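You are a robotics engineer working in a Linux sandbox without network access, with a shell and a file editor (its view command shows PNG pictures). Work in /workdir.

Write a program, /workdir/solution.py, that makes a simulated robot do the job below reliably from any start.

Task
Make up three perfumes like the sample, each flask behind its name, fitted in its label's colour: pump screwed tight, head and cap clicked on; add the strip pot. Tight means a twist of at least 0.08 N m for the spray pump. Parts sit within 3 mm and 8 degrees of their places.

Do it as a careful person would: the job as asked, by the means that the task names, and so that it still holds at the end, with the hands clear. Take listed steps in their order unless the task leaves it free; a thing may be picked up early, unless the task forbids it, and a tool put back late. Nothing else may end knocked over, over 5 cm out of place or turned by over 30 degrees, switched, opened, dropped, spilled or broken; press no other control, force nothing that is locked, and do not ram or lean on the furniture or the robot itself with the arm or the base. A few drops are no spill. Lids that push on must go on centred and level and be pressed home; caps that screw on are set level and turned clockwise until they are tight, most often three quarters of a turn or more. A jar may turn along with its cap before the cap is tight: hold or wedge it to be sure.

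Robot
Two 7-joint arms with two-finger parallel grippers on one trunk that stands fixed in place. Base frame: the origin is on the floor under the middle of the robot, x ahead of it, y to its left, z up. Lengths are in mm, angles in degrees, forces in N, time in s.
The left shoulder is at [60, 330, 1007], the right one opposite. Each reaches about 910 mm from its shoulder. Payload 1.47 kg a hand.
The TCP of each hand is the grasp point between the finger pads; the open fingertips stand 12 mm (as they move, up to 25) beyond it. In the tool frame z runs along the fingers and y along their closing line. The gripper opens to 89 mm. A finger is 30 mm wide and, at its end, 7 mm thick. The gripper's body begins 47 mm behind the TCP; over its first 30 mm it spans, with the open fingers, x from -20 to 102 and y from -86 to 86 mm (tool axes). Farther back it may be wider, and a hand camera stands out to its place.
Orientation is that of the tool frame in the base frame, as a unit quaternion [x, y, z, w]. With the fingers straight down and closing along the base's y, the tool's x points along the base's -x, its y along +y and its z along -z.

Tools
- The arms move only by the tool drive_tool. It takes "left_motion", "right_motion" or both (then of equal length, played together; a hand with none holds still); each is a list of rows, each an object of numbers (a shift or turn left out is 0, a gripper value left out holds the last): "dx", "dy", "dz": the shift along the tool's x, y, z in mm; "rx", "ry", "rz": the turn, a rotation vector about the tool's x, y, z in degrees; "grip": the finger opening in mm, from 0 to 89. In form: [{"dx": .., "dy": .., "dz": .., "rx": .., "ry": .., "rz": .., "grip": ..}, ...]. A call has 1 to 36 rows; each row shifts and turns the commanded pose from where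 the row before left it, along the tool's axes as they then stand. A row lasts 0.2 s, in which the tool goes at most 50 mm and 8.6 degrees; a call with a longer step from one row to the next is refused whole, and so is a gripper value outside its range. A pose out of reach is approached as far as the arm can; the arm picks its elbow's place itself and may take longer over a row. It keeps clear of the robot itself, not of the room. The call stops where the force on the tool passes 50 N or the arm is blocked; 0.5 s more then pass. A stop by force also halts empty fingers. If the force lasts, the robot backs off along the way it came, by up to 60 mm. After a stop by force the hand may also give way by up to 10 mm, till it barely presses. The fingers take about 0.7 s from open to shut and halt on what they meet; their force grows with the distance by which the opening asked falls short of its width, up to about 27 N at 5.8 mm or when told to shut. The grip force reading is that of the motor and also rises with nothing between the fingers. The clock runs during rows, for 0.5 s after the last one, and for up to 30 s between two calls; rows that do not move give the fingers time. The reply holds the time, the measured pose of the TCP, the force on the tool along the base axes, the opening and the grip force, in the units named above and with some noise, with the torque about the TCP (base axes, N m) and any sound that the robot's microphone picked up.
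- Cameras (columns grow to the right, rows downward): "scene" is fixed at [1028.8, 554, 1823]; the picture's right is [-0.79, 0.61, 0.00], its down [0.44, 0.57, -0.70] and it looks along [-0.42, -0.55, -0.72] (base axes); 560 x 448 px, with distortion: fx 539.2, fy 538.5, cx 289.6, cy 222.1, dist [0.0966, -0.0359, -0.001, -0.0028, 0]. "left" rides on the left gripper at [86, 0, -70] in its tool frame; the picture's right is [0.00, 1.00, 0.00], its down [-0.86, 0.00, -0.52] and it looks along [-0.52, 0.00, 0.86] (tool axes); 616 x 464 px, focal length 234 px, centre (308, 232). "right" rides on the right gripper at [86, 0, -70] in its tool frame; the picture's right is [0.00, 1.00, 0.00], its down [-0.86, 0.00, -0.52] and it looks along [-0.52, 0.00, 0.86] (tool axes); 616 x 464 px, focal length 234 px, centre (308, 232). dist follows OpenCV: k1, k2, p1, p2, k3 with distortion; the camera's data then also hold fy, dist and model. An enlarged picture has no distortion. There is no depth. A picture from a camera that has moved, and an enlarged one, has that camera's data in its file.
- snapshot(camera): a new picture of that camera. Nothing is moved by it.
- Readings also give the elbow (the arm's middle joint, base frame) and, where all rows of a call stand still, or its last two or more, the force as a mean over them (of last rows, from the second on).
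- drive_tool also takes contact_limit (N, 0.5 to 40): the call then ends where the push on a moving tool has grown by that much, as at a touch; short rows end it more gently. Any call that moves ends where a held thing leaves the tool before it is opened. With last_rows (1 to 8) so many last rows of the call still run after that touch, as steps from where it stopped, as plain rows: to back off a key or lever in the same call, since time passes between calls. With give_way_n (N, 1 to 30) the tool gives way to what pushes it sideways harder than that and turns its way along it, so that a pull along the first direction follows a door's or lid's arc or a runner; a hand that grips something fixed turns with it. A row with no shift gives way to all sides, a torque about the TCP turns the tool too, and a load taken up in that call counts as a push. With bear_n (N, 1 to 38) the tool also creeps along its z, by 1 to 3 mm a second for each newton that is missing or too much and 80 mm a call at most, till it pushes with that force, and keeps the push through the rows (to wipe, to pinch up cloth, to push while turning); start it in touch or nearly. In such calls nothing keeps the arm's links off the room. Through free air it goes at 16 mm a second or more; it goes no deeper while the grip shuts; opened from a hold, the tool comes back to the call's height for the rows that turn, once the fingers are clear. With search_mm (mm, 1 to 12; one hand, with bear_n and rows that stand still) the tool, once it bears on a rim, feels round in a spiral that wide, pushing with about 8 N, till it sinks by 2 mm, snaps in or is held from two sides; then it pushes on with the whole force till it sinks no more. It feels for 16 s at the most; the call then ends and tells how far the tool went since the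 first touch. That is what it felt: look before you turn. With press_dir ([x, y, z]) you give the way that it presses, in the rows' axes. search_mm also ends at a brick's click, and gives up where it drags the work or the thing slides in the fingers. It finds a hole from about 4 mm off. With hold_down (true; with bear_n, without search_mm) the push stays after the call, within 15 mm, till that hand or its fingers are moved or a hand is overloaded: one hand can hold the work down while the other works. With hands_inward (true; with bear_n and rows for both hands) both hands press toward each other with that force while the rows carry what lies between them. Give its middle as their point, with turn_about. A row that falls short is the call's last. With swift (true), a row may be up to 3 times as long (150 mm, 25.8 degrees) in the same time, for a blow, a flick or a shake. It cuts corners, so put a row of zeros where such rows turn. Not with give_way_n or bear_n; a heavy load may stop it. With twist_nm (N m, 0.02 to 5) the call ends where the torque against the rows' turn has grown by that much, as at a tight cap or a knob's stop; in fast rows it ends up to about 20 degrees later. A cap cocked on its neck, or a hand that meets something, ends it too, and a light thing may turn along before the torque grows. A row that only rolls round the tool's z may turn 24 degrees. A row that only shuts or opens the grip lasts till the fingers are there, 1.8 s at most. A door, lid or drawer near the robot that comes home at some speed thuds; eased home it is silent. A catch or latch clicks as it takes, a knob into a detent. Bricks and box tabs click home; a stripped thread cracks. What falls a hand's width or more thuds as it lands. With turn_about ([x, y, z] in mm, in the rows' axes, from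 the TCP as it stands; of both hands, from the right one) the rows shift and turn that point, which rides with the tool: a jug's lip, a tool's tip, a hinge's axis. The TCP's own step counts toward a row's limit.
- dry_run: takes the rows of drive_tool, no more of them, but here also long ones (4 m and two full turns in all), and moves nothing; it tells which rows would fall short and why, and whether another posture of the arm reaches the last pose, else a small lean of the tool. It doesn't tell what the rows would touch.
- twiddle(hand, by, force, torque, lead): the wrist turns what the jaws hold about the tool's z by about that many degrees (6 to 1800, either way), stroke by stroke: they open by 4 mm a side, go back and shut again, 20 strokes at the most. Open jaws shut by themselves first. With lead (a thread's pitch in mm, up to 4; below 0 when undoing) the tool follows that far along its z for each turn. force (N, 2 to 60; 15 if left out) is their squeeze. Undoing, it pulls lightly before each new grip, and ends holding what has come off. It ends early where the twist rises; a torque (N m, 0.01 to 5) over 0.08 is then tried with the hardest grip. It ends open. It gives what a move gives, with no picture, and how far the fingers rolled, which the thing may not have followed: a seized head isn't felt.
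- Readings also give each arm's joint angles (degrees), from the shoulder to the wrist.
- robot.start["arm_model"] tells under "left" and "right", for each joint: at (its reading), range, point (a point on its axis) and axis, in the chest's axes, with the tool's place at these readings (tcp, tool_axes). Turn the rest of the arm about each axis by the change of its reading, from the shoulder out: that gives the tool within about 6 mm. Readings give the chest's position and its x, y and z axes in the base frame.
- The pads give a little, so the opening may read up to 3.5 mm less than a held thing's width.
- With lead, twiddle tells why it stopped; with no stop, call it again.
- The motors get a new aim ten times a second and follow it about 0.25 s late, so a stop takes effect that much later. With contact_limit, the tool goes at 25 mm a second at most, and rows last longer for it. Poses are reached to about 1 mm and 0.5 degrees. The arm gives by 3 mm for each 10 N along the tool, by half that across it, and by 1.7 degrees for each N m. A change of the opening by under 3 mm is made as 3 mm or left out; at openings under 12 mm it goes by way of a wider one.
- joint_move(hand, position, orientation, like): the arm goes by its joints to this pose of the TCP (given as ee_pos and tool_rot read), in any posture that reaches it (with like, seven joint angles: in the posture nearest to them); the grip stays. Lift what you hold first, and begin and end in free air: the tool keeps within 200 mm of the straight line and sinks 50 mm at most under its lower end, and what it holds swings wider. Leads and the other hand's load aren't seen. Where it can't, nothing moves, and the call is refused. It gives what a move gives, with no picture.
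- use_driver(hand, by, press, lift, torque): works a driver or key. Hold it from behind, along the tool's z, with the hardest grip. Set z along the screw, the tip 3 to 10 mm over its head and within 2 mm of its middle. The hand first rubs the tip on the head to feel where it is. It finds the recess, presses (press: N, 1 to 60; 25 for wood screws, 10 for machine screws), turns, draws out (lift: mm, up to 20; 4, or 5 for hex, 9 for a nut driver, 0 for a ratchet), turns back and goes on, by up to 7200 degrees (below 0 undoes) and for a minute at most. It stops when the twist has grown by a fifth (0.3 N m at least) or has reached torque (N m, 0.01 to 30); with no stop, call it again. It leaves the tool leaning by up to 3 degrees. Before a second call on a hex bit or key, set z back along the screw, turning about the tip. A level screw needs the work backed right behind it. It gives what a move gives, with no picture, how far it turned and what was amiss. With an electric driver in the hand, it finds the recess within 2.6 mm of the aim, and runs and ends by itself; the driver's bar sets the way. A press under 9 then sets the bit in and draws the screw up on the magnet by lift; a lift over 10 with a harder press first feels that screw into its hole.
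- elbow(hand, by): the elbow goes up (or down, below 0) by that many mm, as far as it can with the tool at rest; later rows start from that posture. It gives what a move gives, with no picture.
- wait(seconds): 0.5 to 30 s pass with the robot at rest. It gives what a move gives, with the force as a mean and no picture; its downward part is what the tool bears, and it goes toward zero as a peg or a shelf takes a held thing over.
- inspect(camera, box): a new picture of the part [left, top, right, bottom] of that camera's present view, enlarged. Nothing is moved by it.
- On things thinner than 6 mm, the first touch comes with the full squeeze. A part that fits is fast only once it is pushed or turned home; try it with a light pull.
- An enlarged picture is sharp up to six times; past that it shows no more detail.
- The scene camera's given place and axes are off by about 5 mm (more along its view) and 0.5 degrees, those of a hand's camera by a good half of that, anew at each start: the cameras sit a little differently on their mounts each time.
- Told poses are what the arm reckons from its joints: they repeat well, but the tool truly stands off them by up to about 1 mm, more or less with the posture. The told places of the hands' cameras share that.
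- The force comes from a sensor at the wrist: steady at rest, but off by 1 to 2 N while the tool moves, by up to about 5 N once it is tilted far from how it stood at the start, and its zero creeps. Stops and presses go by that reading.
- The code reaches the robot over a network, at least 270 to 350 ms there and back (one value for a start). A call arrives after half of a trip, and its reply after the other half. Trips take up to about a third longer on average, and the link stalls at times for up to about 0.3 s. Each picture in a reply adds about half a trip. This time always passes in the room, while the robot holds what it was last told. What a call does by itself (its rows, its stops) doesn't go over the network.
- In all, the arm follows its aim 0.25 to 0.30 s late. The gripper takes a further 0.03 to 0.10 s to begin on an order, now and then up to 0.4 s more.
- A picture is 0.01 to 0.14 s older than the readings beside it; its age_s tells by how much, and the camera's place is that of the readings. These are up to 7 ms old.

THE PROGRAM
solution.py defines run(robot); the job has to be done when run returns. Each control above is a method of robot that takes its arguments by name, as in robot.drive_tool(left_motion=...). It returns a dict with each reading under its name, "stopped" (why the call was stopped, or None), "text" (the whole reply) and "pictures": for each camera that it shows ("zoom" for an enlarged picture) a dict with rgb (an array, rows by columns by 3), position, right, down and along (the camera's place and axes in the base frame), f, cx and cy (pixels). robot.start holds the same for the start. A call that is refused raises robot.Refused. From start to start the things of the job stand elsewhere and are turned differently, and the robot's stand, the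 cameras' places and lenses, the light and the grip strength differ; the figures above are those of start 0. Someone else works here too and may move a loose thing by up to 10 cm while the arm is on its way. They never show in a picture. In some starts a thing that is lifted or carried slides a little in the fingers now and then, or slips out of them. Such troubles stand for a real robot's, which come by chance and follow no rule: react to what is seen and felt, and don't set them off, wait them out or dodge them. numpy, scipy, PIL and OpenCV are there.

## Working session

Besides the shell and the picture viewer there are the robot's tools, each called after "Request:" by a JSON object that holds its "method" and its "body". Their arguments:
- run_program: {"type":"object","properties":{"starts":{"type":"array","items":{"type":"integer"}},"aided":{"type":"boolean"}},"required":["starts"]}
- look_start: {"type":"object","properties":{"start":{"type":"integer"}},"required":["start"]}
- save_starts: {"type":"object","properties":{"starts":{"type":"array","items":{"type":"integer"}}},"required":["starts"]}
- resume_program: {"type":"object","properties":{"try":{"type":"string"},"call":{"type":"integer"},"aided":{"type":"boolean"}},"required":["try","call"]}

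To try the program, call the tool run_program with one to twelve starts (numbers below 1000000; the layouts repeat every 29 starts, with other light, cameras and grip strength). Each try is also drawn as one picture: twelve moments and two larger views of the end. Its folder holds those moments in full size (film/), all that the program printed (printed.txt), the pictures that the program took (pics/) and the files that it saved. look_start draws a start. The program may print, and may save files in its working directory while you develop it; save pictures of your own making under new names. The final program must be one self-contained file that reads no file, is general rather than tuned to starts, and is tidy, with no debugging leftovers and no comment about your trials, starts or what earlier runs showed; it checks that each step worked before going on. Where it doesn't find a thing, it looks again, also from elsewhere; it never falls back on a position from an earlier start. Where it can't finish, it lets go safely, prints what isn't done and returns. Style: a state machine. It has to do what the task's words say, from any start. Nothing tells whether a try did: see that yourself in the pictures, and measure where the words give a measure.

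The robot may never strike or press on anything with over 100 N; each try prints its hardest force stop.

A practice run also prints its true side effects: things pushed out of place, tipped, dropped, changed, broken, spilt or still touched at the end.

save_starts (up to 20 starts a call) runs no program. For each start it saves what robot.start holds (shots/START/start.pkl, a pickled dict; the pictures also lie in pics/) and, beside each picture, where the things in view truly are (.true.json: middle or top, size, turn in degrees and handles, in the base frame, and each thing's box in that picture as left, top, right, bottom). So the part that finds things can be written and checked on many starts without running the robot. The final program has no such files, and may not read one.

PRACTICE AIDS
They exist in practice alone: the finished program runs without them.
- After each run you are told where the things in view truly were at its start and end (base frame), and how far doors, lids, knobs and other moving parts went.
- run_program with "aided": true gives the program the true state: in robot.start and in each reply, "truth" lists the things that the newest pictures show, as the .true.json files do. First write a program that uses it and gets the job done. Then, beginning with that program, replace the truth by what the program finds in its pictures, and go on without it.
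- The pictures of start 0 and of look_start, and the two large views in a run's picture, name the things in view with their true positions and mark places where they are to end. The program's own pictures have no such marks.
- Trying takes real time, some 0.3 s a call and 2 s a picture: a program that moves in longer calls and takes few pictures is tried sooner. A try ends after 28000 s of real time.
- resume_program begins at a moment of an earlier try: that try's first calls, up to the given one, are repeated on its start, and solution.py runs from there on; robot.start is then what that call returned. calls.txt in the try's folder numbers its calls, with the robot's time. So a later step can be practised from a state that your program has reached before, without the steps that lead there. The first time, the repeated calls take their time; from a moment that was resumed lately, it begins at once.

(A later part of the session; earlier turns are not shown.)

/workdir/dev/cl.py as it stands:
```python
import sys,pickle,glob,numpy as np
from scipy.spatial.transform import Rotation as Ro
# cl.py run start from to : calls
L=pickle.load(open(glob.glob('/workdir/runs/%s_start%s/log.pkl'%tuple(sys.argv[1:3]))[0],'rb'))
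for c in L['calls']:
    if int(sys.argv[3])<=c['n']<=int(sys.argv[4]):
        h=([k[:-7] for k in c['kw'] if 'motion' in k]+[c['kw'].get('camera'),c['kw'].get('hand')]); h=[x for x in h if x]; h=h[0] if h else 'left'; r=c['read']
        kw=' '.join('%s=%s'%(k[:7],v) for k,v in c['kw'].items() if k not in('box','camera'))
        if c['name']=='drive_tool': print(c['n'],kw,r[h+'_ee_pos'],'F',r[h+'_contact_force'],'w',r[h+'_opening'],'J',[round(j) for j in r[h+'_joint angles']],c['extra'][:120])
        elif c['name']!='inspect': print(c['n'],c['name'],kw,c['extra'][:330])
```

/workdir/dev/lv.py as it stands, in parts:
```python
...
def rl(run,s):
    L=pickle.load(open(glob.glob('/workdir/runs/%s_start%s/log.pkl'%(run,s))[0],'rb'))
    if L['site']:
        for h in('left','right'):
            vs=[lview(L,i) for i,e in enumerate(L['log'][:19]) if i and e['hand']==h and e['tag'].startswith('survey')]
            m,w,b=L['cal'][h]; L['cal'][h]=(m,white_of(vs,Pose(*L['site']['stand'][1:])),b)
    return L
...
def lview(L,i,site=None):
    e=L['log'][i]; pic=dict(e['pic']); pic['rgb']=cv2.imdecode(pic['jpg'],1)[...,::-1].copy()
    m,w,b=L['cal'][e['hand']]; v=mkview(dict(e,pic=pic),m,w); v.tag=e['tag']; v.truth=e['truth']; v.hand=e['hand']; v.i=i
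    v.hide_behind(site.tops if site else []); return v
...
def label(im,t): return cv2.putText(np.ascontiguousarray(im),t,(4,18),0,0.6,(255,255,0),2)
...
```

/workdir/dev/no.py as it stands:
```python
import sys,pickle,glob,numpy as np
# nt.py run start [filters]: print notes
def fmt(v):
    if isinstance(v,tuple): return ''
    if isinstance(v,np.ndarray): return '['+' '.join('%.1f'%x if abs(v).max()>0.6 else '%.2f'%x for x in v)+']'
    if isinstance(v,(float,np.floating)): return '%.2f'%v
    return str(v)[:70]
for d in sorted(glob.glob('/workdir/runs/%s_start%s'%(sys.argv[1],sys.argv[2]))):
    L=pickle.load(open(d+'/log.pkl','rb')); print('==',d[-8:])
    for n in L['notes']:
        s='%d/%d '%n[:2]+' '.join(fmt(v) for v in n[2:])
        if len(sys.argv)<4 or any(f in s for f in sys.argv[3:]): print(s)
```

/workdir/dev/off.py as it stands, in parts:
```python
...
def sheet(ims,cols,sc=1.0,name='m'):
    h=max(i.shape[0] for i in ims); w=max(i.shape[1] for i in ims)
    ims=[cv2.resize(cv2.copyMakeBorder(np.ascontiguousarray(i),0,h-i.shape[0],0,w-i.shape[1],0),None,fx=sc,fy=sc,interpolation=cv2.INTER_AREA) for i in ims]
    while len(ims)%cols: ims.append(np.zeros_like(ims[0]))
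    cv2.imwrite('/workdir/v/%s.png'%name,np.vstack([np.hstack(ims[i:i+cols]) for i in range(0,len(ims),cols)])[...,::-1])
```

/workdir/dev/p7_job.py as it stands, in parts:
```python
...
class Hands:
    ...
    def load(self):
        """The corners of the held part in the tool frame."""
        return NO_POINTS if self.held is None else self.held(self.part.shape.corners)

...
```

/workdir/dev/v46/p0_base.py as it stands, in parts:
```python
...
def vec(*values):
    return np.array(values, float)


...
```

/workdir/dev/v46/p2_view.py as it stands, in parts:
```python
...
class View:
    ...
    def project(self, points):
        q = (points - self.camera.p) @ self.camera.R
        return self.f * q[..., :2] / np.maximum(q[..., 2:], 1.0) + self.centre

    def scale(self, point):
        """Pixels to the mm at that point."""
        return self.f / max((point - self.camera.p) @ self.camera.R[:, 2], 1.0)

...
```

Request:
{"method": "run_program", "body": {"starts": [32,33,34,35,36,37,38,39,40,41,42,43], "aided": true}}

```text
start 32: the program ran to its end; ended at 3038 s after 1458 calls; force stops 0; side effects: pf cap black on the floor; picture: runs/035_start32/film.png
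truly, at the start (base frame, mm): iris flask middle [666.0, 190.0, 799.0], turned -75.0 degrees; cedar flask middle [720.0, 209.0, 799.0], turned 30.0 degrees; rose flask middle [596.0, 190.0, 799.0], turned -82.0 degrees; strip pot middle [674.0, -367.0, 801.0], turned 82.0 degrees; spray pump middle [733.0, -190.0, 805.0], turned -90.0 degrees; spray head middle [580.0, -240.0, 774.0], turned 156.0 degrees; flask cap middle [736.0, 268.0, 786.0], turned -90.0 degrees; spray pump middle [597.0, -190.0, 805.0], turned -90.0 degrees; spray head middle [640.0, -240.0, 774.0], turned -26.0 degrees; flask cap middle [662.0, 287.0, 782.0], turned 9.0 degrees; spray pump middle [665.0, -190.0, 805.0], turned -90.0 degrees; spray head middle [687.0, -255.0, 774.0], turned -90.0 degrees; flask cap middle [582.0, 279.0, 782.0], turned -157.0 degrees; perfume stand middle [642.0, 0.0, 779.0], turned -90.0 degrees; craft board middle [665.0, 0.0, 787.0], turned -90.0 degrees; sample spray middle [753.0, 32.0, 818.0], turned -90.0 degrees
truly, at the end (base frame, mm): iris flask middle [655.0, 91.0, 807.0], turned 89.0 degrees; cedar flask middle [655.0, 26.0, 807.0], turned 90.0 degrees; rose flask middle [655.0, -41.0, 807.0], turned -90.0 degrees; strip pot middle [655.0, -103.0, 817.0], turned -124.0 degrees; spray pump middle [655.0, 87.0, 865.0], turned 168.0 degrees; spray head middle [580.0, -240.0, 774.0], turned 156.0 degrees; flask cap middle [736.0, 268.0, 786.0], turned -90.0 degrees; spray pump middle [655.0, 26.0, 819.0], turned 16.0 degrees; spray head middle [655.0, 26.0, 852.0], turned 32.0 degrees; flask cap middle [-14.0, 723.0, 18.0], turned -119.0 degrees; spray pump middle [655.0, -41.0, 819.0], turned 175.0 degrees; flask cap middle [655.0, -41.0, 847.0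], turned 136.0 degrees
truly, parts that move: palette lid turns from 0 (shut) to 115 (open) degrees: -0 at the start, -0 to -0 on the way, -0 at the end; right bench drawer slides from 0 (shut) to 280 (open) mm: 0 at the start, 0 to 0 on the way, 0 at the end; left bench drawer slides from 0 (shut) to 280 (open) mm: 0 at the start, 0 to 0 on the way, 0 at the end; face brush head turns from 0 (shut) to 360 (open) degrees: 0 at the start, 0 to 0 on the way, 0 at the end
not done: gold pump, gold head, gold cap, black cap
calls 1458 t 3037.9 cpu 284

start 33: the program ran to its end; ended at 1380 s after 772 calls; force stops 0; side effects: none; picture: runs/035_start33/film.png
truly, at the start (base frame, mm): iris flask middle [616.0, 140.0, 799.0], turned -75.0 degrees; cedar flask middle [670.0, 139.0, 799.0], turned 11.0 degrees; rose flask middle [563.0, 155.0, 799.0], turned 173.0 degrees; strip pot middle [708.0, -367.0, 809.0], turned 46.0 degrees; spray pump middle [683.0, -240.0, 805.0], turned -90.0 degrees; spray head middle [540.0, -317.0, 774.0], turned -15.0 degrees; flask cap middle [686.0, 218.0, 786.0], turned -90.0 degrees; spray pump middle [547.0, -240.0, 805.0], turned -90.0 degrees; spray head middle [587.0, -305.0, 774.0], turned -90.0 degrees; flask cap middle [630.0, 223.0, 782.0], turned 46.0 degrees; spray pump middle [629.0, -271.0, 779.0], turned 133.0 degrees; spray head middle [637.0, -305.0, 774.0], turned -90.0 degrees; flask cap middle [546.0, 218.0, 786.0], turned -90.0 degrees; perfume stand middle [592.0, -50.0, 779.0], turned -90.0 degrees; craft board middle [615.0, -50.0, 787.0], turned -90.0 degrees; sample spray middle [702.0, -18.0, 818.0], turned -90.0 degrees
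truly, at the end (base frame, mm): iris flask middle [604.0, 42.0, 807.0], turned -90.0 degrees; cedar flask middle [605.0, -24.0, 807.0], turned 90.0 degrees; rose flask middle [605.0, -91.0, 807.0], turned 90.0 degrees; strip pot middle [604.0, -152.0, 817.0], turned 39.0 degrees; spray pump middle [739.0, 18.0, 778.0], turned -101.0 degrees; spray head middle [540.0, -317.0, 774.0], turned -15.0 degrees; flask cap middle [686.0, 218.0, 786.0], turned -90.0 degrees; spray pump middle [605.0, -24.0, 819.0], turned -79.0 degrees; flask cap middle [605.0, -24.0, 847.0], turned 178.0 degrees; spray pump middle [605.0, -91.0, 819.0], turned -165.0 degrees; flask cap middle [605.0, -91.0, 847.0], turned -95.0 degrees
truly, parts that move: palette lid turns from 0 (shut) to 115 (open) degrees: -0 at the start, -0 to -0 on the way, -0 at the end; right bench drawer slides from 0 (shut) to 280 (open) mm: 0 at the start, 0 to 0 on the way, 0 at the end; face brush head turns from 0 (shut) to 360 (open) degrees: 0 at the start, 0 to 0 on the way, 0 at the end; left bench drawer slides from 0 (shut) to 280 (open) mm: 0 at the start, 0 to 0 on the way, 0 at the end
not done: gold pump, gold head, gold cap
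calls 772 t 1380.1 cpu 220

start 34: the program ran to its end; ended at 1567 s after 845 calls; force stops 0; side effects: pf pump red on the floor; picture: runs/035_start34/film.png
truly, at the start (base frame, mm): iris flask middle [597.0, 178.0, 799.0], turned 142.0 degrees; cedar flask middle [702.0, 171.0, 799.0], turned 103.0 degrees; rose flask middle [545.0, 190.0, 799.0], turned -82.0 degrees; strip pot middle [533.0, -298.0, 809.0], turned 101.0 degrees; spray pump middle [684.0, -190.0, 805.0], turned -90.0 degrees; spray head middle [571.0, -265.0, 774.0], turned 73.0 degrees; flask cap middle [685.0, 268.0, 786.0], turned -90.0 degrees; spray pump middle [548.0, -190.0, 805.0], turned -90.0 degrees; spray head middle [606.0, -268.0, 774.0], turned -104.0 degrees; flask cap middle [615.0, 268.0, 786.0], turned -90.0 degrees; spray pump middle [616.0, -190.0, 805.0], turned -90.0 degrees; spray head middle [638.0, -255.0, 774.0], turned -90.0 degrees; flask cap middle [545.0, 268.0, 786.0], turned -90.0 degrees; perfume stand middle [593.0, 0.0, 779.0], turned -90.0 degrees; craft board middle [615.0, 0.0, 787.0], turned -90.0 degrees; sample spray middle [702.0, 32.0, 818.0], turned -90.0 degrees
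truly, at the end (base frame, mm): iris flask middle [604.0, 92.0, 807.0], turned 90.0 degrees; cedar flask middle [605.0, 25.0, 807.0], turned 90.0 degrees; rose flask middle [604.0, -40.0, 807.0], turned -90.0 degrees; strip pot middle [604.0, -103.0, 817.0], turned 172.0 degrees; spray pump middle [668.0, 34.0, 790.0], turned -150.0 degrees; spray head middle [571.0, -265.0, 774.0], turned 73.0 degrees; flask cap middle [686.0, 268.0, 786.0], turned -90.0 degrees; spray pump middle [605.0, 25.0, 819.0], turned -89.0 degrees; spray head middle [605.0, 25.0, 852.0], turned -158.0 degrees; flask cap middle [605.0, 25.0, 847.0], turned -60.0 degrees; spray pump middle [372.0, -85.0, 10.0], turned -77.0 degrees; spray head middle [681.0, -129.0, 774.0], turned -90.0 degrees; flask cap middle [546.0, 268.0, 786.0], turned -90.0 degrees
truly, parts that move: palette lid turns from 0 (shut) to 115 (open) degrees: -0 at the start, -0 to -0 on the way, -0 at the end; right bench drawer slides from 0 (shut) to 280 (open) mm: 0 at the start, 0 to 0 on the way, 0 at the end; left bench drawer slides from 0 (shut) to 280 (open) mm: 0 at the start, 0 to 0 on the way, 0 at the end; face brush head turns from 0 (shut) to 360 (open) degrees: 0 at the start, 0 to 0 on the way, 0 at the end
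not done: gold pump, gold head, gold cap, red pump, red head, red cap
calls 845 t 1567.2 cpu 366

start 35: the program ran to its end; ended at 1719 s after 1027 calls; force stops 0; side effects: none; picture: runs/035_start35/film.png
truly, at the start (base frame, mm): iris flask middle [615.0, 140.0, 799.0], turned -75.0 degrees; cedar flask middle [685.0, 140.0, 799.0], turned -110.0 degrees; rose flask middle [545.0, 140.0, 799.0], turned -82.0 degrees; strip pot middle [516.0, -346.0, 809.0], turned 78.0 degrees; spray pump middle [684.0, -240.0, 805.0], turned -90.0 degrees; spray head middle [538.0, -305.0, 774.0], turned -90.0 degrees; flask cap middle [685.0, 218.0, 786.0], turned -90.0 degrees; spray pump middle [535.0, -266.0, 779.0], turned 84.0 degrees; spray head middle [588.0, -305.0, 774.0], turned -90.0 degrees; flask cap middle [615.0, 218.0, 786.0], turned -90.0 degrees; spray pump middle [631.0, -265.0, 779.0], turned 140.0 degrees; spray head middle [638.0, -305.0, 774.0], turned -90.0 degrees; flask cap middle [545.0, 218.0, 786.0], turned -90.0 degrees; perfume stand middle [593.0, -50.0, 779.0], turned -90.0 degrees; craft board middle [615.0, -50.0, 787.0], turned -90.0 degrees; sample spray middle [702.0, -18.0, 818.0], turned -90.0 degrees
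truly, at the end (base frame, mm): iris flask middle [605.0, 41.0, 807.0], turned -90.0 degrees; cedar flask middle [605.0, -25.0, 807.0], turned -89.0 degrees; rose flask middle [605.0, -90.0, 807.0], turned -88.0 degrees; strip pot middle [593.0, -209.0, 820.0], turned 46.0 degrees; spray pump middle [605.0, 41.0, 819.0], turned -150.0 degrees; spray head middle [605.0, 41.0, 852.0], turned -163.0 degrees; flask cap middle [605.0, 41.0, 847.0], turned -14.0 degrees; flask cap middle [605.0, -25.0, 847.0], turned 0.0 degrees; spray pump middle [605.0, -90.0, 819.0], turned -163.0 degrees; spray head middle [596.0, -157.0, 782.0], turned -125.0 degrees; flask cap middle [546.0, 218.0, 786.0], turned -90.0 degrees
truly, parts that move: palette lid turns from 0 (shut) to 115 (open) degrees: -0 at the start, -0 to -0 on the way, -0 at the end; right bench drawer slides from 0 (shut) to 280 (open) mm: 0 at the start, 0 to 0 on the way, 0 at the end; left bench drawer slides from 0 (shut) to 280 (open) mm: 0 at the start, 0 to 0 on the way, 0 at the end; face brush head turns from 0 (shut) to 360 (open) degrees: 0 at the start, 0 to 0 on the way, 0 at the end
not done: red head, red cap, strip pot
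calls 1027 t 1718.8 cpu 230

start 36: the program ran to its end; ended at 1571 s after 865 calls; force stops 0; side effects: none; picture: runs/035_start36/film.png
truly, at the start (base frame, mm): iris flask middle [666.0, 140.0, 799.0], turned -75.0 degrees; cedar flask middle [736.0, 140.0, 799.0], turned -110.0 degrees; rose flask middle [596.0, 140.0, 799.0], turned -82.0 degrees; strip pot middle [776.0, -410.0, 801.0], turned 166.0 degrees; spray pump middle [733.0, -240.0, 805.0], turned -90.0 degrees; spray head middle [601.0, -288.0, 774.0], turned 63.0 degrees; flask cap middle [736.0, 218.0, 786.0], turned -90.0 degrees; spray pump middle [597.0, -240.0, 805.0], turned -90.0 degrees; spray head middle [637.0, -305.0, 774.0], turned -90.0 degrees; flask cap middle [657.0, 233.0, 782.0], turned -97.0 degrees; spray pump middle [665.0, -240.0, 805.0], turned -90.0 degrees; spray head middle [687.0, -305.0, 774.0], turned -90.0 degrees; flask cap middle [596.0, 218.0, 786.0], turned -90.0 degrees; nail polish cap middle [810.0, 361.0, 799.0], turned -88.0 degrees; perfume stand middle [642.0, -50.0, 779.0], turned -90.0 degrees; nail polish cap middle [812.0, 407.0, 799.0], turned -102.0 degrees
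truly, at the end (base frame, mm): iris flask middle [656.0, 42.0, 807.0], turned 90.0 degrees; cedar flask middle [655.0, -23.0, 807.0], turned -90.0 degrees; rose flask middle [655.0, -89.0, 807.0], turned -90.0 degrees; strip pot middle [654.0, -152.0, 817.0], turned -131.0 degrees; spray pump middle [656.0, 42.0, 819.0], turned -92.0 degrees; flask cap middle [656.0, 42.0, 847.0], turned 180.0 degrees; spray pump middle [115.0, 183.0, 56.0], turned 44.0 degrees; spray head middle [637.0, -305.0, 774.0], turned -90.0 degrees; flask cap middle [654.0, 233.0, 783.0], turned 179.0 degrees; spray pump middle [655.0, -89.0, 819.0], turned -136.0 degrees; flask cap middle [655.0, -89.0, 847.0], turned 75.0 degrees
truly, parts that move: palette lid turns from 0 (shut) to 115 (open) degrees: -0 at the start, -0 to -0 on the way, -0 at the end; right bench drawer slides from 0 (shut) to 280 (open) mm: 0 at the start, 0 to 0 on the way, 0 at the end; face brush head turns from 0 (shut) to 360 (open) degrees: 0 at the start, 0 to 0 on the way, 0 at the end; left bench drawer slides from 0 (shut) to 280 (open) mm: 0 at the start, 0 to 0 on the way, 0 at the end
not done: black pump, black head, black cap
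calls 865 t 1570.5 cpu 196

start 37: the program ran to its end; ended at 1517 s after 864 calls; force stops 0; side effects: none; picture: runs/035_start37/film.png
truly, at the start (base frame, mm): iris flask middle [666.0, 190.0, 799.0], turned -75.0 degrees; cedar flask middle [745.0, 194.0, 799.0], turned 107.0 degrees; rose flask middle [615.0, 206.0, 799.0], turned 78.0 degrees; strip pot middle [763.0, -363.0, 775.0], turned 4.0 degrees; spray pump middle [733.0, -190.0, 805.0], turned -90.0 degrees; spray head middle [587.0, -255.0, 774.0], turned -90.0 degrees; flask cap middle [736.0, 268.0, 786.0], turned -90.0 degrees; spray pump middle [597.0, -190.0, 805.0], turned -90.0 degrees; spray head middle [637.0, -255.0, 774.0], turned -90.0 degrees; flask cap middle [666.0, 268.0, 786.0], turned -90.0 degrees; spray pump middle [665.0, -190.0, 805.0], turned -90.0 degrees; spray head middle [685.0, -242.0, 774.0], turned -116.0 degrees; flask cap middle [603.0, 283.0, 783.0], turned 97.0 degrees; perfume stand middle [643.0, 0.0, 779.0], turned -90.0 degrees; craft board middle [665.0, 0.0, 787.0], turned -90.0 degrees; sample spray middle [753.0, 32.0, 818.0], turned -90.0 degrees
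truly, at the end (base frame, mm): iris flask middle [656.0, 92.0, 807.0], turned -90.0 degrees; cedar flask middle [656.0, 26.0, 807.0], turned 90.0 degrees; rose flask middle [655.0, -41.0, 807.0], turned 90.0 degrees; strip pot middle [654.0, -103.0, 817.0], turned -6.0 degrees; spray pump middle [656.0, 92.0, 819.0], turned -118.0 degrees; flask cap middle [656.0, 92.0, 847.0], turned -83.0 degrees; flask cap middle [656.0, 26.0, 847.0], turned -172.0 degrees; spray pump middle [655.0, -41.0, 819.0], turned -14.0 degrees; flask cap middle [655.0, -41.0, 847.0], turned -97.0 degrees
truly, parts that move: palette lid turns from 0 (shut) to 115 (open) degrees: -0 at the start, -0 to -0 on the way, -0 at the end; right bench drawer slides from 0 (shut) to 280 (open) mm: 0 at the start, 0 to 0 on the way, 0 at the end; left bench drawer slides from 0 (shut) to 280 (open) mm: 0 at the start, 0 to 0 on the way, 0 at the end; face brush head turns from 0 (shut) to 360 (open) degrees: 0 at the start, 0 to 0 on the way, 0 at the end
done: three perfumes and the strip pot are on the stand
calls 864 t 1516.7 cpu 119

start 38: the program ran to its end; ended at 2673 s after 1484 calls; force stops 0; side effects: none; picture: runs/035_start38/film.png
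truly, at the start (base frame, mm): iris flask middle [634.0, 90.0, 799.0], turned 90.0 degrees; cedar flask middle [686.0, 90.0, 799.0], turned -110.0 degrees; rose flask middle [539.0, 105.0, 799.0], turned -110.0 degrees; strip pot middle [547.0, -418.0, 809.0], turned 27.0 degrees; spray pump middle [683.0, -290.0, 805.0], turned -90.0 degrees; spray head middle [551.0, -364.0, 774.0], turned -36.0 degrees; flask cap middle [676.0, 183.0, 782.0], turned -131.0 degrees; spray pump middle [547.0, -290.0, 805.0], turned -90.0 degrees; spray head middle [587.0, -355.0, 774.0], turned -90.0 degrees; flask cap middle [616.0, 168.0, 786.0], turned -90.0 degrees; spray pump middle [615.0, -290.0, 805.0], turned -90.0 degrees; spray head middle [637.0, -355.0, 774.0], turned -90.0 degrees; flask cap middle [546.0, 168.0, 786.0], turned -90.0 degrees; wiping sponge middle [800.0, -690.0, 775.0]; nail polish cap middle [760.0, 311.0, 799.0], turned -88.0 degrees; perfume stand middle [592.0, -100.0, 779.0], turned -90.0 degrees
truly, at the end (base frame, mm): iris flask middle [605.0, -8.0, 807.0], turned -90.0 degrees; cedar flask middle [605.0, -75.0, 807.0], turned -89.0 degrees; rose flask middle [605.0, -140.0, 807.0], turned -90.0 degrees; strip pot middle [629.0, 120.0, 809.0], turned 1.0 degrees; spray pump middle [605.0, -8.0, 819.0], turned -119.0 degrees; flask cap middle [605.0, -8.0, 847.0], turned -164.0 degrees; spray pump middle [605.0, -75.0, 819.0], turned -138.0 degrees; spray head middle [605.0, -75.0, 853.0], turned 17.0 degrees; flask cap middle [660.0, -67.0, 782.0], turned 64.0 degrees; spray pump middle [609.0, -192.0, 794.0], turned -16.0 degrees; spray head middle [637.0, -355.0, 774.0], turned -90.0 degrees; flask cap middle [546.0, 168.0, 786.0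], turned -90.0 degrees
truly, parts that move: palette lid turns from 0 (shut) to 115 (open) degrees: -0 at the start, -0 to -0 on the way, -0 at the end; right bench drawer slides from 0 (shut) to 280 (open) mm: 0 at the start, 0 to 0 on the way, 0 at the end; face brush head turns from 0 (shut) to 360 (open) degrees: 0 at the start, 0 to 0 on the way, 0 at the end; left bench drawer slides from 0 (shut) to 280 (open) mm: 0 at the start, 0 to 0 on the way, 0 at the end
not done: black cap, red pump, red head, red cap, strip pot
calls 1484 t 2673.2 cpu 434

start 39: the program ran to its end; ended at 1555 s after 891 calls; force stops 0; side effects: none; picture: runs/035_start39/film.png
truly, at the start (base frame, mm): iris flask middle [618.0, 210.0, 799.0], turned -8.0 degrees; cedar flask middle [686.0, 190.0, 799.0], turned -110.0 degrees; rose flask middle [546.0, 190.0, 799.0], turned -82.0 degrees; strip pot middle [609.0, -370.0, 775.0], turned 178.0 degrees; spray pump middle [683.0, -190.0, 805.0], turned -90.0 degrees; spray head middle [537.0, -255.0, 774.0], turned -90.0 degrees; flask cap middle [682.0, 252.0, 782.0], turned -116.0 degrees; spray pump middle [547.0, -190.0, 805.0], turned -90.0 degrees; spray head middle [587.0, -255.0, 774.0], turned -90.0 degrees; flask cap middle [616.0, 268.0, 786.0], turned -90.0 degrees; spray pump middle [615.0, -190.0, 805.0], turned -90.0 degrees; spray head middle [651.0, -241.0, 774.0], turned -72.0 degrees; flask cap middle [546.0, 268.0, 786.0], turned -90.0 degrees; perfume stand middle [593.0, 0.0, 779.0], turned -90.0 degrees; craft board middle [615.0, 0.0, 787.0], turned -90.0 degrees
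truly, at the end (base frame, mm): iris flask middle [605.0, 92.0, 807.0], turned 90.0 degrees; cedar flask middle [604.0, 26.0, 807.0], turned 90.0 degrees; rose flask middle [605.0, -41.0, 807.0], turned -90.0 degrees; strip pot middle [605.0, -103.0, 817.0], turned -44.0 degrees; spray pump middle [605.0, 92.0, 819.0], turned 2.0 degrees; spray head middle [605.0, 92.0, 852.0], turned 118.0 degrees; flask cap middle [605.0, 92.0, 847.0], turned 162.0 degrees; spray pump middle [544.0, -106.0, 812.0], turned 126.0 degrees; spray head middle [587.0, -255.0, 774.0], turned -90.0 degrees; flask cap middle [616.0, 268.0, 786.0], turned -90.0 degrees; spray pump middle [605.0, -41.0, 819.0], turned -134.0 degrees; flask cap middle [605.0, -41.0, 847.0], turned 135.0 degrees
truly, parts that move: palette lid turns from 0 (shut) to 115 (open) degrees: -0 at the start, -0 to -0 on the way, -0 at the end; right bench drawer slides from 0 (shut) to 280 (open) mm: 0 at the start, 0 to 0 on the way, 0 at the end; left bench drawer slides from 0 (shut) to 280 (open) mm: 0 at the start, 0 to 0 on the way, 0 at the end; face brush head turns from 0 (shut) to 360 (open) degrees: 0 at the start, 0 to 0 on the way, 0 at the end
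not done: black pump, black head, black cap
calls 891 t 1555.0 cpu 230

start 40: the program ran to its end; ended at 1607 s after 895 calls; force stops 0; side effects: none; picture: runs/035_start40/film.png
truly, at the start (base frame, mm): iris flask middle [714.0, 156.0, 799.0], turned 12.0 degrees; cedar flask middle [788.0, 154.0, 799.0], turned -154.0 degrees; rose flask middle [646.0, 140.0, 799.0], turned -82.0 degrees; strip pot middle [655.0, -415.0, 801.0], turned -169.0 degrees; spray pump middle [783.0, -240.0, 805.0], turned -90.0 degrees; spray head middle [637.0, -305.0, 774.0], turned -90.0 degrees; flask cap middle [786.0, 218.0, 786.0], turned -90.0 degrees; spray pump middle [647.0, -240.0, 805.0], turned -90.0 degrees; spray head middle [673.0, -290.0, 774.0], turned 105.0 degrees; flask cap middle [716.0, 218.0, 786.0], turned -90.0 degrees; spray pump middle [715.0, -240.0, 805.0], turned -90.0 degrees; spray head middle [753.0, -295.0, 774.0], turned -66.0 degrees; flask cap middle [646.0, 218.0, 786.0], turned -90.0 degrees
truly, at the end (base frame, mm): iris flask middle [705.0, 41.0, 807.0], turned 92.0 degrees; cedar flask middle [705.0, -24.0, 807.0], turned -90.0 degrees; rose flask middle [705.0, -90.0, 807.0], turned -90.0 degrees; strip pot middle [704.0, -152.0, 817.0], turned -3.0 degrees; spray pump middle [705.0, 41.0, 819.0], turned -102.0 degrees; spray head middle [705.0, 44.0, 856.0], turned 0.0 degrees; flask cap middle [786.0, 218.0, 786.0], turned -90.0 degrees; spray pump middle [705.0, -24.0, 819.0], turned 81.0 degrees; flask cap middle [705.0, -24.0, 847.0], turned -108.0 degrees; spray pump middle [705.0, -90.0, 819.0], turned -120.0 degrees; flask cap middle [705.0, -90.0, 847.0], turned -90.0 degrees
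truly, parts that move: palette lid turns from 0 (shut) to 115 (open) degrees: -0 at the start, -0 to -0 on the way, -0 at the end; right bench drawer slides from 0 (shut) to 280 (open) mm: 0 at the start, 0 to 0 on the way, 0 at the end; face brush head turns from 0 (shut) to 360 (open) degrees: 0 at the start, 0 to 0 on the way, 0 at the end; left bench drawer slides from 0 (shut) to 280 (open) mm: 0 at the start, 0 to 0 on the way, 0 at the end
not done: gold head, gold cap
calls 895 t 1606.4 cpu 133

start 41: the program ran to its end; ended at 1759 s after 1024 calls; force stops 0; side effects: none; picture: runs/035_start41/film.png
truly, at the start (base frame, mm): iris flask middle [666.0, 190.0, 799.0], turned -75.0 degrees; cedar flask middle [736.0, 190.0, 799.0], turned -110.0 degrees; rose flask middle [596.0, 190.0, 799.0], turned -82.0 degrees; strip pot middle [562.0, 0.0, 809.0], turned -37.0 degrees; spray pump middle [733.0, -190.0, 805.0], turned -90.0 degrees; spray head middle [587.0, -240.0, 774.0], turned -159.0 degrees; flask cap middle [754.0, 258.0, 782.0], turned -107.0 degrees; spray pump middle [597.0, -190.0, 805.0], turned -90.0 degrees; spray head middle [637.0, -255.0, 774.0], turned -90.0 degrees; flask cap middle [666.0, 268.0, 786.0], turned -90.0 degrees; spray pump middle [665.0, -190.0, 805.0], turned -90.0 degrees; spray head middle [687.0, -255.0, 774.0], turned -90.0 degrees; flask cap middle [602.0, 252.0, 782.0], turned -179.0 degrees; perfume stand middle [642.0, 0.0, 779.0], turned -90.0 degrees; craft board middle [665.0, 0.0, 787.0], turned -90.0 degrees; sample spray middle [753.0, 32.0, 818.0], turned -90.0 degrees
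truly, at the end (base frame, mm): iris flask middle [655.0, 91.0, 807.0], turned -90.0 degrees; cedar flask middle [655.0, 25.0, 807.0], turned -90.0 degrees; rose flask middle [655.0, -40.0, 807.0], turned -90.0 degrees; strip pot middle [654.0, -102.0, 817.0], turned -31.0 degrees; spray pump middle [655.0, 91.0, 819.0], turned -45.0 degrees; flask cap middle [655.0, 91.0, 847.0], turned 75.0 degrees; flask cap middle [655.0, 25.0, 847.0], turned -176.0 degrees; spray pump middle [595.0, 415.0, 782.0], turned 78.0 degrees; spray head middle [688.0, -255.0, 774.0], turned -90.0 degrees; flask cap middle [602.0, 254.0, 783.0], turned 93.0 degrees
truly, parts that move: palette lid turns from 0 (shut) to 115 (open) degrees: -0 at the start, -0 to -0 on the way, -0 at the end; right bench drawer slides from 0 (shut) to 280 (open) mm: 0 at the start, 0 to 0 on the way, 0 at the end; left bench drawer slides from 0 (shut) to 280 (open) mm: 0 at the start, 0 to 0 on the way, 0 at the end; face brush head turns from 0 (shut) to 360 (open) degrees: 0 at the start, 0 to 0 on the way, 0 at the end
not done: red pump, red head, red cap
calls 1024 t 1759.2 cpu 236

start 42: the program ran to its end; ended at 2561 s after 1454 calls; force stops 0; side effects: none; picture: runs/035_start42/film.png
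truly, at the start (base frame, mm): iris flask middle [653.0, 55.0, 799.0], turned 131.0 degrees; cedar flask middle [736.0, 40.0, 799.0], turned -110.0 degrees; rose flask middle [596.0, 40.0, 799.0], turned -82.0 degrees; strip pot middle [763.0, -466.0, 809.0], turned 25.0 degrees; spray pump middle [733.0, -340.0, 805.0], turned -90.0 degrees; spray head middle [572.0, -419.0, 774.0], turned -100.0 degrees; flask cap middle [736.0, 118.0, 786.0], turned -90.0 degrees; spray pump middle [597.0, -340.0, 805.0], turned -90.0 degrees; spray head middle [637.0, -405.0, 774.0], turned -90.0 degrees; flask cap middle [648.0, 124.0, 782.0], turned 51.0 degrees; spray pump middle [665.0, -340.0, 805.0], turned -90.0 degrees; spray head middle [687.0, -405.0, 774.0], turned -90.0 degrees; flask cap middle [583.0, 107.0, 782.0], turned 130.0 degrees
truly, at the end (base frame, mm): iris flask middle [654.0, -58.0, 806.0], turned 90.0 degrees; cedar flask middle [579.0, 6.0, 787.0], turned -122.0 degrees; rose flask middle [654.0, -199.0, 807.0], turned -90.0 degrees; strip pot middle [601.0, -561.0, 802.0], turned 106.0 degrees; spray pump middle [654.0, -48.0, 810.0], turned -53.0 degrees; spray head middle [655.0, -17.0, 824.0], turned -111.0 degrees; flask cap middle [655.0, -22.0, 822.0], turned -174.0 degrees; spray pump middle [586.0, 15.0, 787.0], turned -35.0 degrees; flask cap middle [602.0, 38.0, 787.0], turned 145.0 degrees; spray pump middle [654.0, -199.0, 819.0], turned 48.0 degrees; flask cap middle [654.0, -199.0, 847.0], turned 92.0 degrees
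truly, parts that move: palette lid turns from 0 (shut) to 115 (open) degrees: -0 at the start, -0 to -0 on the way, -0 at the end; right bench drawer slides from 0 (shut) to 280 (open) mm: 0 at the start, 0 to 0 on the way, 0 at the end; left bench drawer slides from 0 (shut) to 280 (open) mm: 0 at the start, 0 to 0 on the way, 0 at the end; face brush head turns from 0 (shut) to 360 (open) degrees: 0 at the start, 0 to 0 on the way, 0 at the end
not done: black cap, strip pot
calls 1454 t 2560.9 cpu 260

start 43: the program ran to its end; ended at 1195 s after 659 calls; force stops 0; side effects: none; picture: runs/035_start43/film.png
truly, at the start (base frame, mm): iris flask middle [616.0, 240.0, 799.0], turned -75.0 degrees; cedar flask middle [686.0, 240.0, 799.0], turned -110.0 degrees; rose flask middle [546.0, 240.0, 799.0], turned -82.0 degrees; strip pot middle [569.0, -333.0, 801.0], turned -100.0 degrees; spray pump middle [683.0, -140.0, 805.0], turned -90.0 degrees; spray head middle [537.0, -205.0, 774.0], turned -90.0 degrees; flask cap middle [692.0, 332.0, 782.0], turned 156.0 degrees; spray pump middle [547.0, -140.0, 805.0], turned -90.0 degrees; spray head middle [590.0, -222.0, 774.0], turned 52.0 degrees; flask cap middle [616.0, 318.0, 786.0], turned -90.0 degrees; spray pump middle [615.0, -140.0, 805.0], turned -90.0 degrees; spray head middle [637.0, -205.0, 774.0], turned -90.0 degrees; flask cap middle [546.0, 318.0, 786.0], turned -90.0 degrees; perfume stand middle [593.0, 50.0, 779.0], turned -90.0 degrees; craft board middle [615.0, 50.0, 787.0], turned -90.0 degrees; sample spray middle [703.0, 82.0, 818.0], turned -90.0 degrees
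truly, at the end (base frame, mm): iris flask middle [605.0, 142.0, 807.0], turned -91.0 degrees; cedar flask middle [605.0, 76.0, 807.0], turned -90.0 degrees; rose flask middle [605.0, 10.0, 807.0], turned -90.0 degrees; strip pot middle [604.0, -53.0, 817.0], turned 113.0 degrees; spray pump middle [605.0, 142.0, 819.0], turned -133.0 degrees; flask cap middle [605.0, 142.0, 847.0], turned 63.0 degrees; flask cap middle [605.0, 76.0, 847.0], turned -14.0 degrees; spray pump middle [605.0, 10.0, 819.0], turned -42.0 degrees; flask cap middle [605.0, 10.0, 847.0], turned -149.0 degrees
truly, parts that move: palette lid turns from 0 (shut) to 115 (open) degrees: -0 at the start, -0 to -0 on the way, -0 at the end; right bench drawer slides from 0 (shut) to 280 (open) mm: 0 at the start, 0 to 0 on the way, 0 at the end; left bench drawer slides from 0 (shut) to 280 (open) mm: 0 at the start, 0 to 0 on the way, 0 at the end
done: three perfumes and the strip pot are on the stand
calls 659 t 1195.2 cpu 76
```

```bash
cd /workdir/dev; cat > t42.py <<'E'
import sys,pickle,glob,numpy as np,collections
# t42.py runs : injected drops and their outcome
S=collections.defaultdict(lambda:[0,0])
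for run in sys.argv[1:]:
  for d in sorted(glob.glob('/workdir/runs/%s_start*'%run)):
    L=pickle.load(open(d+'/log.pkl','rb')); last=[l for l in open(d+'/printed.txt') if 'done' in l][-1]
    out=[]
    for n in L['notes']:
        if n[2]=='INJECTED':
            bad=last.startswith('not') and n[3] in last; k=n[3].split()[-1]; S[k][0]+=1; S[k][1]+=bad
            if bad: out.append('%s@%d/%d %d/%d z%d'%(n[3],n[0],n[1],n[4],n[5],n[6][2]))
    print(d[-7:],'; '.join(out))
print(dict(S))
E
python3 t42.py 035; python3 no.py 035 42 INJECT TROUBLE PRINT 'black cap' | sed -n '1,200p' | awk -F/ '$1>600' | cut -c1-130 | head -40
```

```text
start32 gold pump@258/61 7/15 z879
start33 gold pump@172/44 15/17 z903
start34 gold pump@246/58 8/15 z879; red pump@400/83 10/11 z903
start35 red head@476/76 15/17 z872; strip pot@826/160 13/15 z854
start36 black pump@230/55 13/16 z903
start37 
start38 red pump@300/50 9/13 z879; black cap@647/137 18/22 z891
start39 black pump@338/69 5/13 z879
start40 gold head@420/53 26/27 z872
start41 red pump@414/61 8/13 z879
start42 black cap@718/123 16/22 z894; strip pot@856/149 3/16 z807
start43 
{'flask': [13, 0], 'pump': [18, 8], 'head': [12, 2], 'cap': [9, 2], 'pot': [6, 2]}
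== _start42
618/109 scan [('gold cap', ([735.0, 117.0, 786.0], np.True_)), ('black cap', ([650.
707/121 look black cap 0.77 [-0.16 0.11 0.36] 
707/121 ends black cap 0.08 0.73
711/121 plan black cap 0 l8.6 20/54>70/70 w28
712/122 there black cap 0.64 [0.27 -0.55 0.03] 1.00 
714/123 there black cap 0.79 [-0.6 -0.8 0.0] 1.00 
715/123 grip black cap 28.40 28.80
718/123 INJECTED black cap 16 22 [655.0 -44.0 894.0]
718/123 TROUBLE CARRY the left hand was stopped: injected
718/123 PRINT [718]
718/123 PRINT carry: the left hand was stopped: injected
746/131 scan [('gold cap', ([735.0, 117.0, 786.0], np.True_)), ('black cap', ([759.
781/138 look black cap 0.76 [0.41 0.27 0.34] 
781/138 ends black cap 0.63 0.05
788/138 plan black cap 0 r8.2 20/6>19/-71 w28 REST
789/139 there black cap 0.95 [-0.8 -1.0 -0.0] 1.00 
791/140 there black cap 0.88 [0.4 -1.2 -0.0] 1.00 
792/140 grip black cap 28.80 28.80
796/140 set black cap 0 [1.0 -0.1 0.8]
807/143 look black cap 0.73 [0.12 0.07 0.42] 
807/143 ends black cap 0.02 0.64
810/143 plan black cap 0 r5.1 50/-83>39/-93 w28
811/144 there black cap 0.67 [-0.7 -0.9 -0.0] 1.00 
813/145 there black cap 0.86 [0.11 0.54 -0.01] 1.00 
814/145 grip black cap 28.80 28.80
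818/145 set black cap 0 [0.6 -0.2 -10.0]
824/145 pressed black cap False -9.96
842/145 pushed black cap True 26.50 -0.46
843/146 check black cap 0.94 [0.25 0.41 0.27]
856/149 INJECTED strip pot 3 16 [749.0 -442.0 807.0]
856/149 TROUBLE CARRY the right hand was stopped: injected
856/149 PRINT [856]
856/149 PRINT carry: the right hand was stopped: injected
964/163 TROUBLE SET the strip pot does not go to its place
964/163 PRINT [964]
964/163 PRINT set: the strip pot does not go to its place
1059/174 TROUBLE SET the strip pot does not go to its place
1059/174 PRINT [1059]
1059/174 PRINT set: the strip pot does not go to its place
```

```bash
cd /workdir/dev; python3 no.py 035 42 | awk -F/ '$1>855 && $1<1200' | grep -v -e PRINT -e offers -e 'pot [3-9] ' -e 'pot 1[0-2]' | cut -c1-110 | head -44; python3 - <<'E'
from lv import *
ims=[]
for s,name,after in ((32,'gold pump',61),(33,'gold pump',44),(34,'gold pump',58),(38,'red pump',50),(38,'black cap',137),(39,'black pump',69),(41,'red pump',61),(40,'gold head',53),(35,'red head',76),(35,'strip pot',160),(42,'strip pot',149)):
    L=rl('035',s)
    end={(32,'gold pump'):(655,87,865),(33,'gold pump'):(739,18,778),(34,'gold pump'):(668,34,790),(38,'red pump'):(609,-192,794),(38,'black cap'):(660,-67,782),(39,'black pump'):(544,-106,812),(41,'red pump'):(595,415,782),(40,'gold head'):(705,44,856),(35,'red head'):(596,-157,782),(35,'strip pot'):(593,-209,820),(42,'strip pot'):(749,-442,790)}[s,name]
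    best=None
    for i in range(after+1,after+10):
        v=lview(L,i); q=v.project(vec(*end))
        if 40<q[0]<576 and 40<q[1]<424:
            sc=v.scale(vec(*end))-np.linalg.norm(q-(308,232))/1000
            if not best or sc>best[0]: best=(sc,v,q)
    if best:
        _,v,q=best; r=int(60*v.scale(vec(*end))); im=cv2.getRectSubPix(v.rgb,(2*r,2*r),tuple(map(float,q)))
        ims.append(label(cv2.resize(im,(250,250)),'%d %s'%(s,name)))
sheet(ims,4)
E
```

```text
856/149 TROUBLE CARRY the right hand was stopped: injected
891/157 scan [('strip pot', ([657.0, 69.0, 783.0], np.False_))]
894/158 look strip pot 0.99 [0.02 0.02 0.06] 
897/158 plan strip pot 0 l5.4 0/46>0/-84 w30 REST
898/159 there strip pot 0.97 [-0.05 -0.30 0.13] 1.00 
900/160 there strip pot 0.95 [0.45 -0.45 0.05] 1.00 
901/160 grip strip pot 29.60 30.00
905/160 set strip pot 0 [0.0 0.5 0.8]
910/161 look strip pot 0.70 [-2.7 -0.4 0.0] 
916/161 plan strip pot 0 r4.2 49/53>39/-80 w30
917/162 there strip pot 0.77 [0.5 -0.8 0.1] 1.00 
919/163 there strip pot 0.80 [0.53 0.09 -0.02] 1.00 
920/163 grip strip pot 29.60 30.00
924/163 set strip pot 0 [-0.3 -0.7 15.8]
927/163 set strip pot 1 [-0.2 -0.7 15.6]
930/163 set strip pot 2 [0.2 -0.6 15.8]
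963/163 set strip pot 13 [0.3 -0.0 15.3]
964/163 TROUBLE SET the strip pot does not go to its place
992/168 swing left [4.9 16.6 0.1 88.9 0.1 74.4 4.9] [-0.6 1.0 -0.3]
1001/171 scan [('strip pot', ([638.0, 71.0, 793.0], np.True_))]
1004/172 look strip pot 0.94 [0.34 0.00 0.05] 
1011/172 plan strip pot 0 r1.8 10/-4>9/24 w30
1012/173 there strip pot 0.91 [-0.3 -0.7 0.0] 1.00 
1014/174 there strip pot 0.93 [0.06 -0.25 0.01] 0.96 
1015/174 grip strip pot 30.00 30.00
1019/174 set strip pot 0 [0.4 0.9 13.9]
1022/174 set strip pot 1 [0.5 -0.2 14.1]
1025/174 set strip pot 2 [0.0 0.5 13.9]
1058/174 set strip pot 13 [0.1 0.5 13.9]
1059/174 TROUBLE SET the strip pot does not go to its place
1071/175 swing right [5.7 16.8 -0.7 88.5 0.3 74.6 4.8] [0.1 0.6 0.4]
1095/182 scan [('strip pot', ([598.0, -562.0, 785.0], np.True_))]
1101/183 look strip pot 0.93 [0.06 0.05 0.03] 
1104/183 plan strip pot 0 r1.7 0/85>0/67 w30
1105/184 there strip pot 0.89 [0.43 -0.57 0.04] 1.00 
1107/185 there strip pot 0.81 [-0.18 -0.37 0.08] 0.98 
1108/185 grip strip pot 30.00 30.00
1112/185 set strip pot 0 [1.3 -0.0 14.1]
1115/185 set strip pot 1 [0.4 0.2 14.2]
1118/185 set strip pot 2 [0.1 -0.0 14.0]
1151/185 set strip pot 13 [0.2 0.3 14.1]
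1152/185 TROUBLE SET the strip pot does not go to its place
1185/193 scan [('strip pot', ([597.0, -561.0, 785.0], np.True_))]
1190/194 look strip pot 0.93 [0.54 0.33 0.03] 
```

View /workdir/v/m.png

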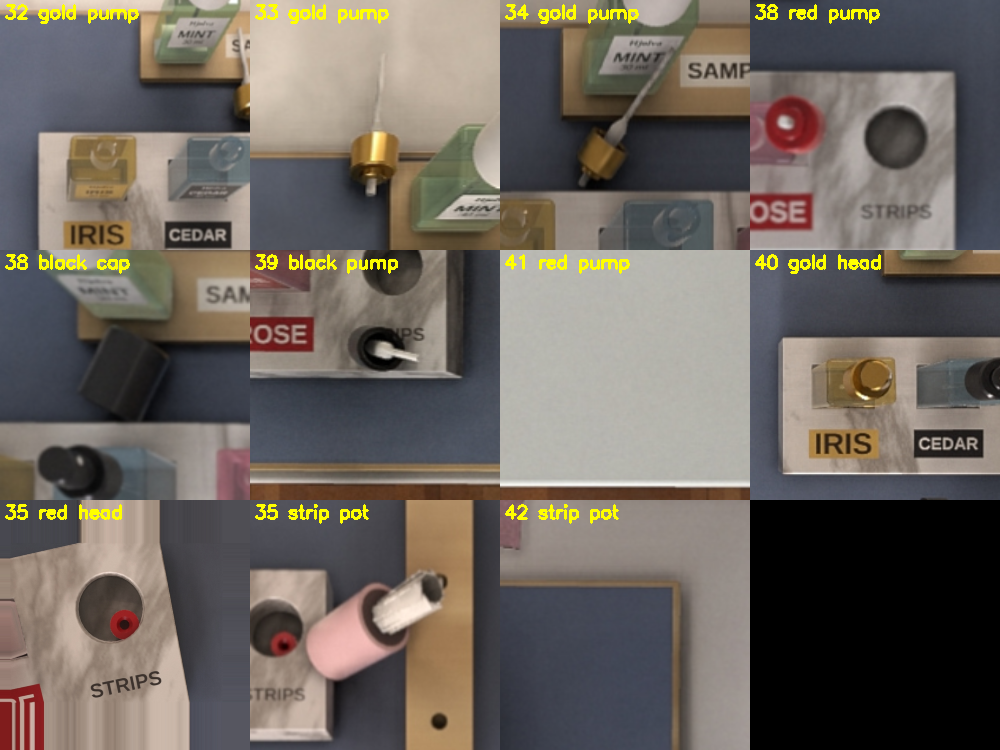

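```bash
cd /workdir/dev; python3 cl.py 035 42 852 860 | cut -c1-200; python3 - <<'E'
import pickle,glob,re
from lv import *
L=rl('035',42)
for i in (146,147,149,150,151,152,153,154,155,156,157):
    e=L['log'][i]; t=e['truth'] or []
    t=t if isinstance(t,list) else sum(t.values(),[])
    print(i,e['n'],[(x['name'][:6],[round(c) for c in x.get('middle',[0])]) for x in t if 'flask' in x['name'] and 'cap' not in x['name'] or 'stand' in x['name'] or 'strip' in x['name']])
E
```

```text
853 right_m=1 [751.4, -477.0, 817.2] F [0.7, -0.7, 0.3] w 30.0 J [-13, 49, -9, 75, 45, 51, -92] 
854 dry_run right_m=5 every row is in reach
855 right_m=5 [713.8, -404.0, 831.2] F [1.3, -1.2, 1.7] w 42.0 J [-6, 38, -9, 92, 47, 46, -96] 
856 right_m=1 [714.3, -402.7, 831.8] F [0.3, -0.6, 2.6] w 32.0 J [-6, 38, -8, 92, 47, 46, -96] 
857 right_m=1 [714.3, -402.7, 831.8] F [0.4, -0.6, 2.2] w 32.0 J [-6, 38, -8, 92, 47, 46, -96] 
858 dry_run right_m=6 every row is in reach
859 right_m=26 [624.6, 69.2, 833.7] F [1.8, 0.0, 2.7] w 30.8 J [67, 44, -34, 96, 5, 23, 41] 
860 right_m=1 [625.0, 70.4, 833.6] F [-0.2, -1.0, 7.4] w 30.8 J [67, 45, -34, 95, 5, 24, 42] 
146 843 [('iris f', [0]), ('cedar ', [0]), ('rose f', [0]), ('strip ', [0]), ('perfum', [0])]
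147 846 [('iris f', [0]), ('cedar ', [0]), ('rose f', [0]), ('strip ', [0])]
149 852 [('iris f', [0]), ('cedar ', [0]), ('rose f', [0]), ('strip ', [0])]
150 866 [('iris f', [0]), ('cedar ', [0]), ('rose f', [0]), ('strip ', [0]), ('perfum', [0])]
151 869 [('iris f', [0]), ('cedar ', [0]), ('rose f', [0]), ('strip ', [0]), ('perfum', [0])]
152 872 [('iris f', [0]), ('cedar ', [0]), ('rose f', [0]), ('strip ', [0]), ('perfum', [0])]
153 875 [('iris f', [0]), ('cedar ', [0]), ('rose f', [0]), ('strip ', [0])]
154 882 [('iris f', [0]), ('cedar ', [0]), ('rose f', [0]), ('strip ', [0]), ('perfum', [0])]
155 885 [('iris f', [0]), ('cedar ', [0]), ('rose f', [0]), ('strip ', [0])]
156 888 [('iris f', [0]), ('cedar ', [0]), ('rose f', [0]), ('strip ', [0]), ('perfum', [0])]
157 891 [('iris f', [0]), ('cedar ', [0]), ('rose f', [0]), ('strip ', [0])]
```

```bash
cd /workdir/dev; f(){ python3 no.py 035 $1 "$2" | awk -F/ -v a=$3 '$1>a' | grep -v -e offers -e ' scan ' -e "$2 [2-9] " -e "$2 1[0-3] " -e there -e 'PRINT [cs]' | cut -c1-100 | head -$4; }; f 41 'red pump' 414 8; echo; f 32 'gold pump' 258 14; echo; f 38 'red pump' 300 8; echo; f 40 'gold head' 420 7; echo; f 39 'black pump' 338 4; python3 no.py 035 41 scan | sed -n 3,4p;  python3 no.py 035 39 scan | sed -n 2,4p
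```

```text
== _start41
447/70 look red pump 0.66 [-0.9 1.1 -0.0] 
452/70 plan red pump 0 l15.0 12/-40>0/-68 w21 REST
456/72 grip red pump 21.60 21.40
460/72 set red pump 0 [-0.8 -0.2 11.0]
463/72 set red pump 1 [-0.8 0.2 6.0]
468/73 look red pump 0.22 [0.9 3.2 -0.0] 
468/73 PRINT look: the red pump is not where it was seen

== _start32
440/95 look gold pump 0.64 [-1.2 -0.9 -0.0] 
446/95 plan gold pump 0 l16.5 10/38>9/-50 w21 REST
450/97 grip gold pump 21.40 21.40
454/97 set gold pump 0 [0.9 -0.7 -1.0]
531/104 look gold pump 0.58 [1.8 0.6 -0.0] 
534/104 plan gold pump 0 l6.6 10/-42>80/-106 w21
538/106 grip gold pump 21.10 21.40
542/106 set gold pump 0 [-0.7 0.9 7.0]
545/106 nudged gold pump 7.14
548/106 set gold pump 1 [-0.3 0.1 7.2]
551/106 nudged gold pump 7.24
557/106 nudged gold pump 7.14
563/106 nudged gold pump 7.34

== _start38
337/59 look red pump 0.27 [-1.2 -1.3 0.0] 
337/59 PRINT look: the red pump is not where it was seen
393/76 look red pump 0.29 [1.7 -3.1 0.0] 
393/76 PRINT look: the red pump is not where it was seen
453/93 look red pump 0.27 [-2.9 -6.4 -0.0] 
453/93 PRINT look: the red pump is not where it was seen
485/102 look red pump 0.29 [0.5 -2.3 -0.0] 

== _start40
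543/81 look gold head 0.38 [-0.1 1.7 -0.0] 
543/81 PRINT look: the gold head is not where it was seen
603/97 look gold head 0.47 [-3.5 -0.0 -0.1] 
603/97 PRINT look: the gold head is not where it was seen
639/108 look gold head 0.38 [-4.7 -1.5 0.1] 
639/108 PRINT look: the gold head is not where it was seen

== _start39
438/81 look black pump 0.51 [0.3 0.9 -0.0] 
438/81 PRINT look: the black pump is not where it was seen
468/90 look black pump 0.00 [-8.1 -3.7 -0.0] 
238/48 scan [('yellow glass flask', ([701.0, 190.0, 794.0], np.True_)), ('gold pum
442/69 scan [('gold head', ([587.0, -241.0, 774.0], np.True_)), ('gold cap', ([752
109/29 scan [('yellow glass flask', ([618.0, 210.0, 794.0], np.True_)), ('gold pum
158/40 scan [('yellow glass flask', ([618.0, 210.0, 794.0], np.True_)), ('gold pum
201/51 scan [('yellow glass flask', ([608.0, 173.0, 794.0], np.True_)), ('gold pum
```

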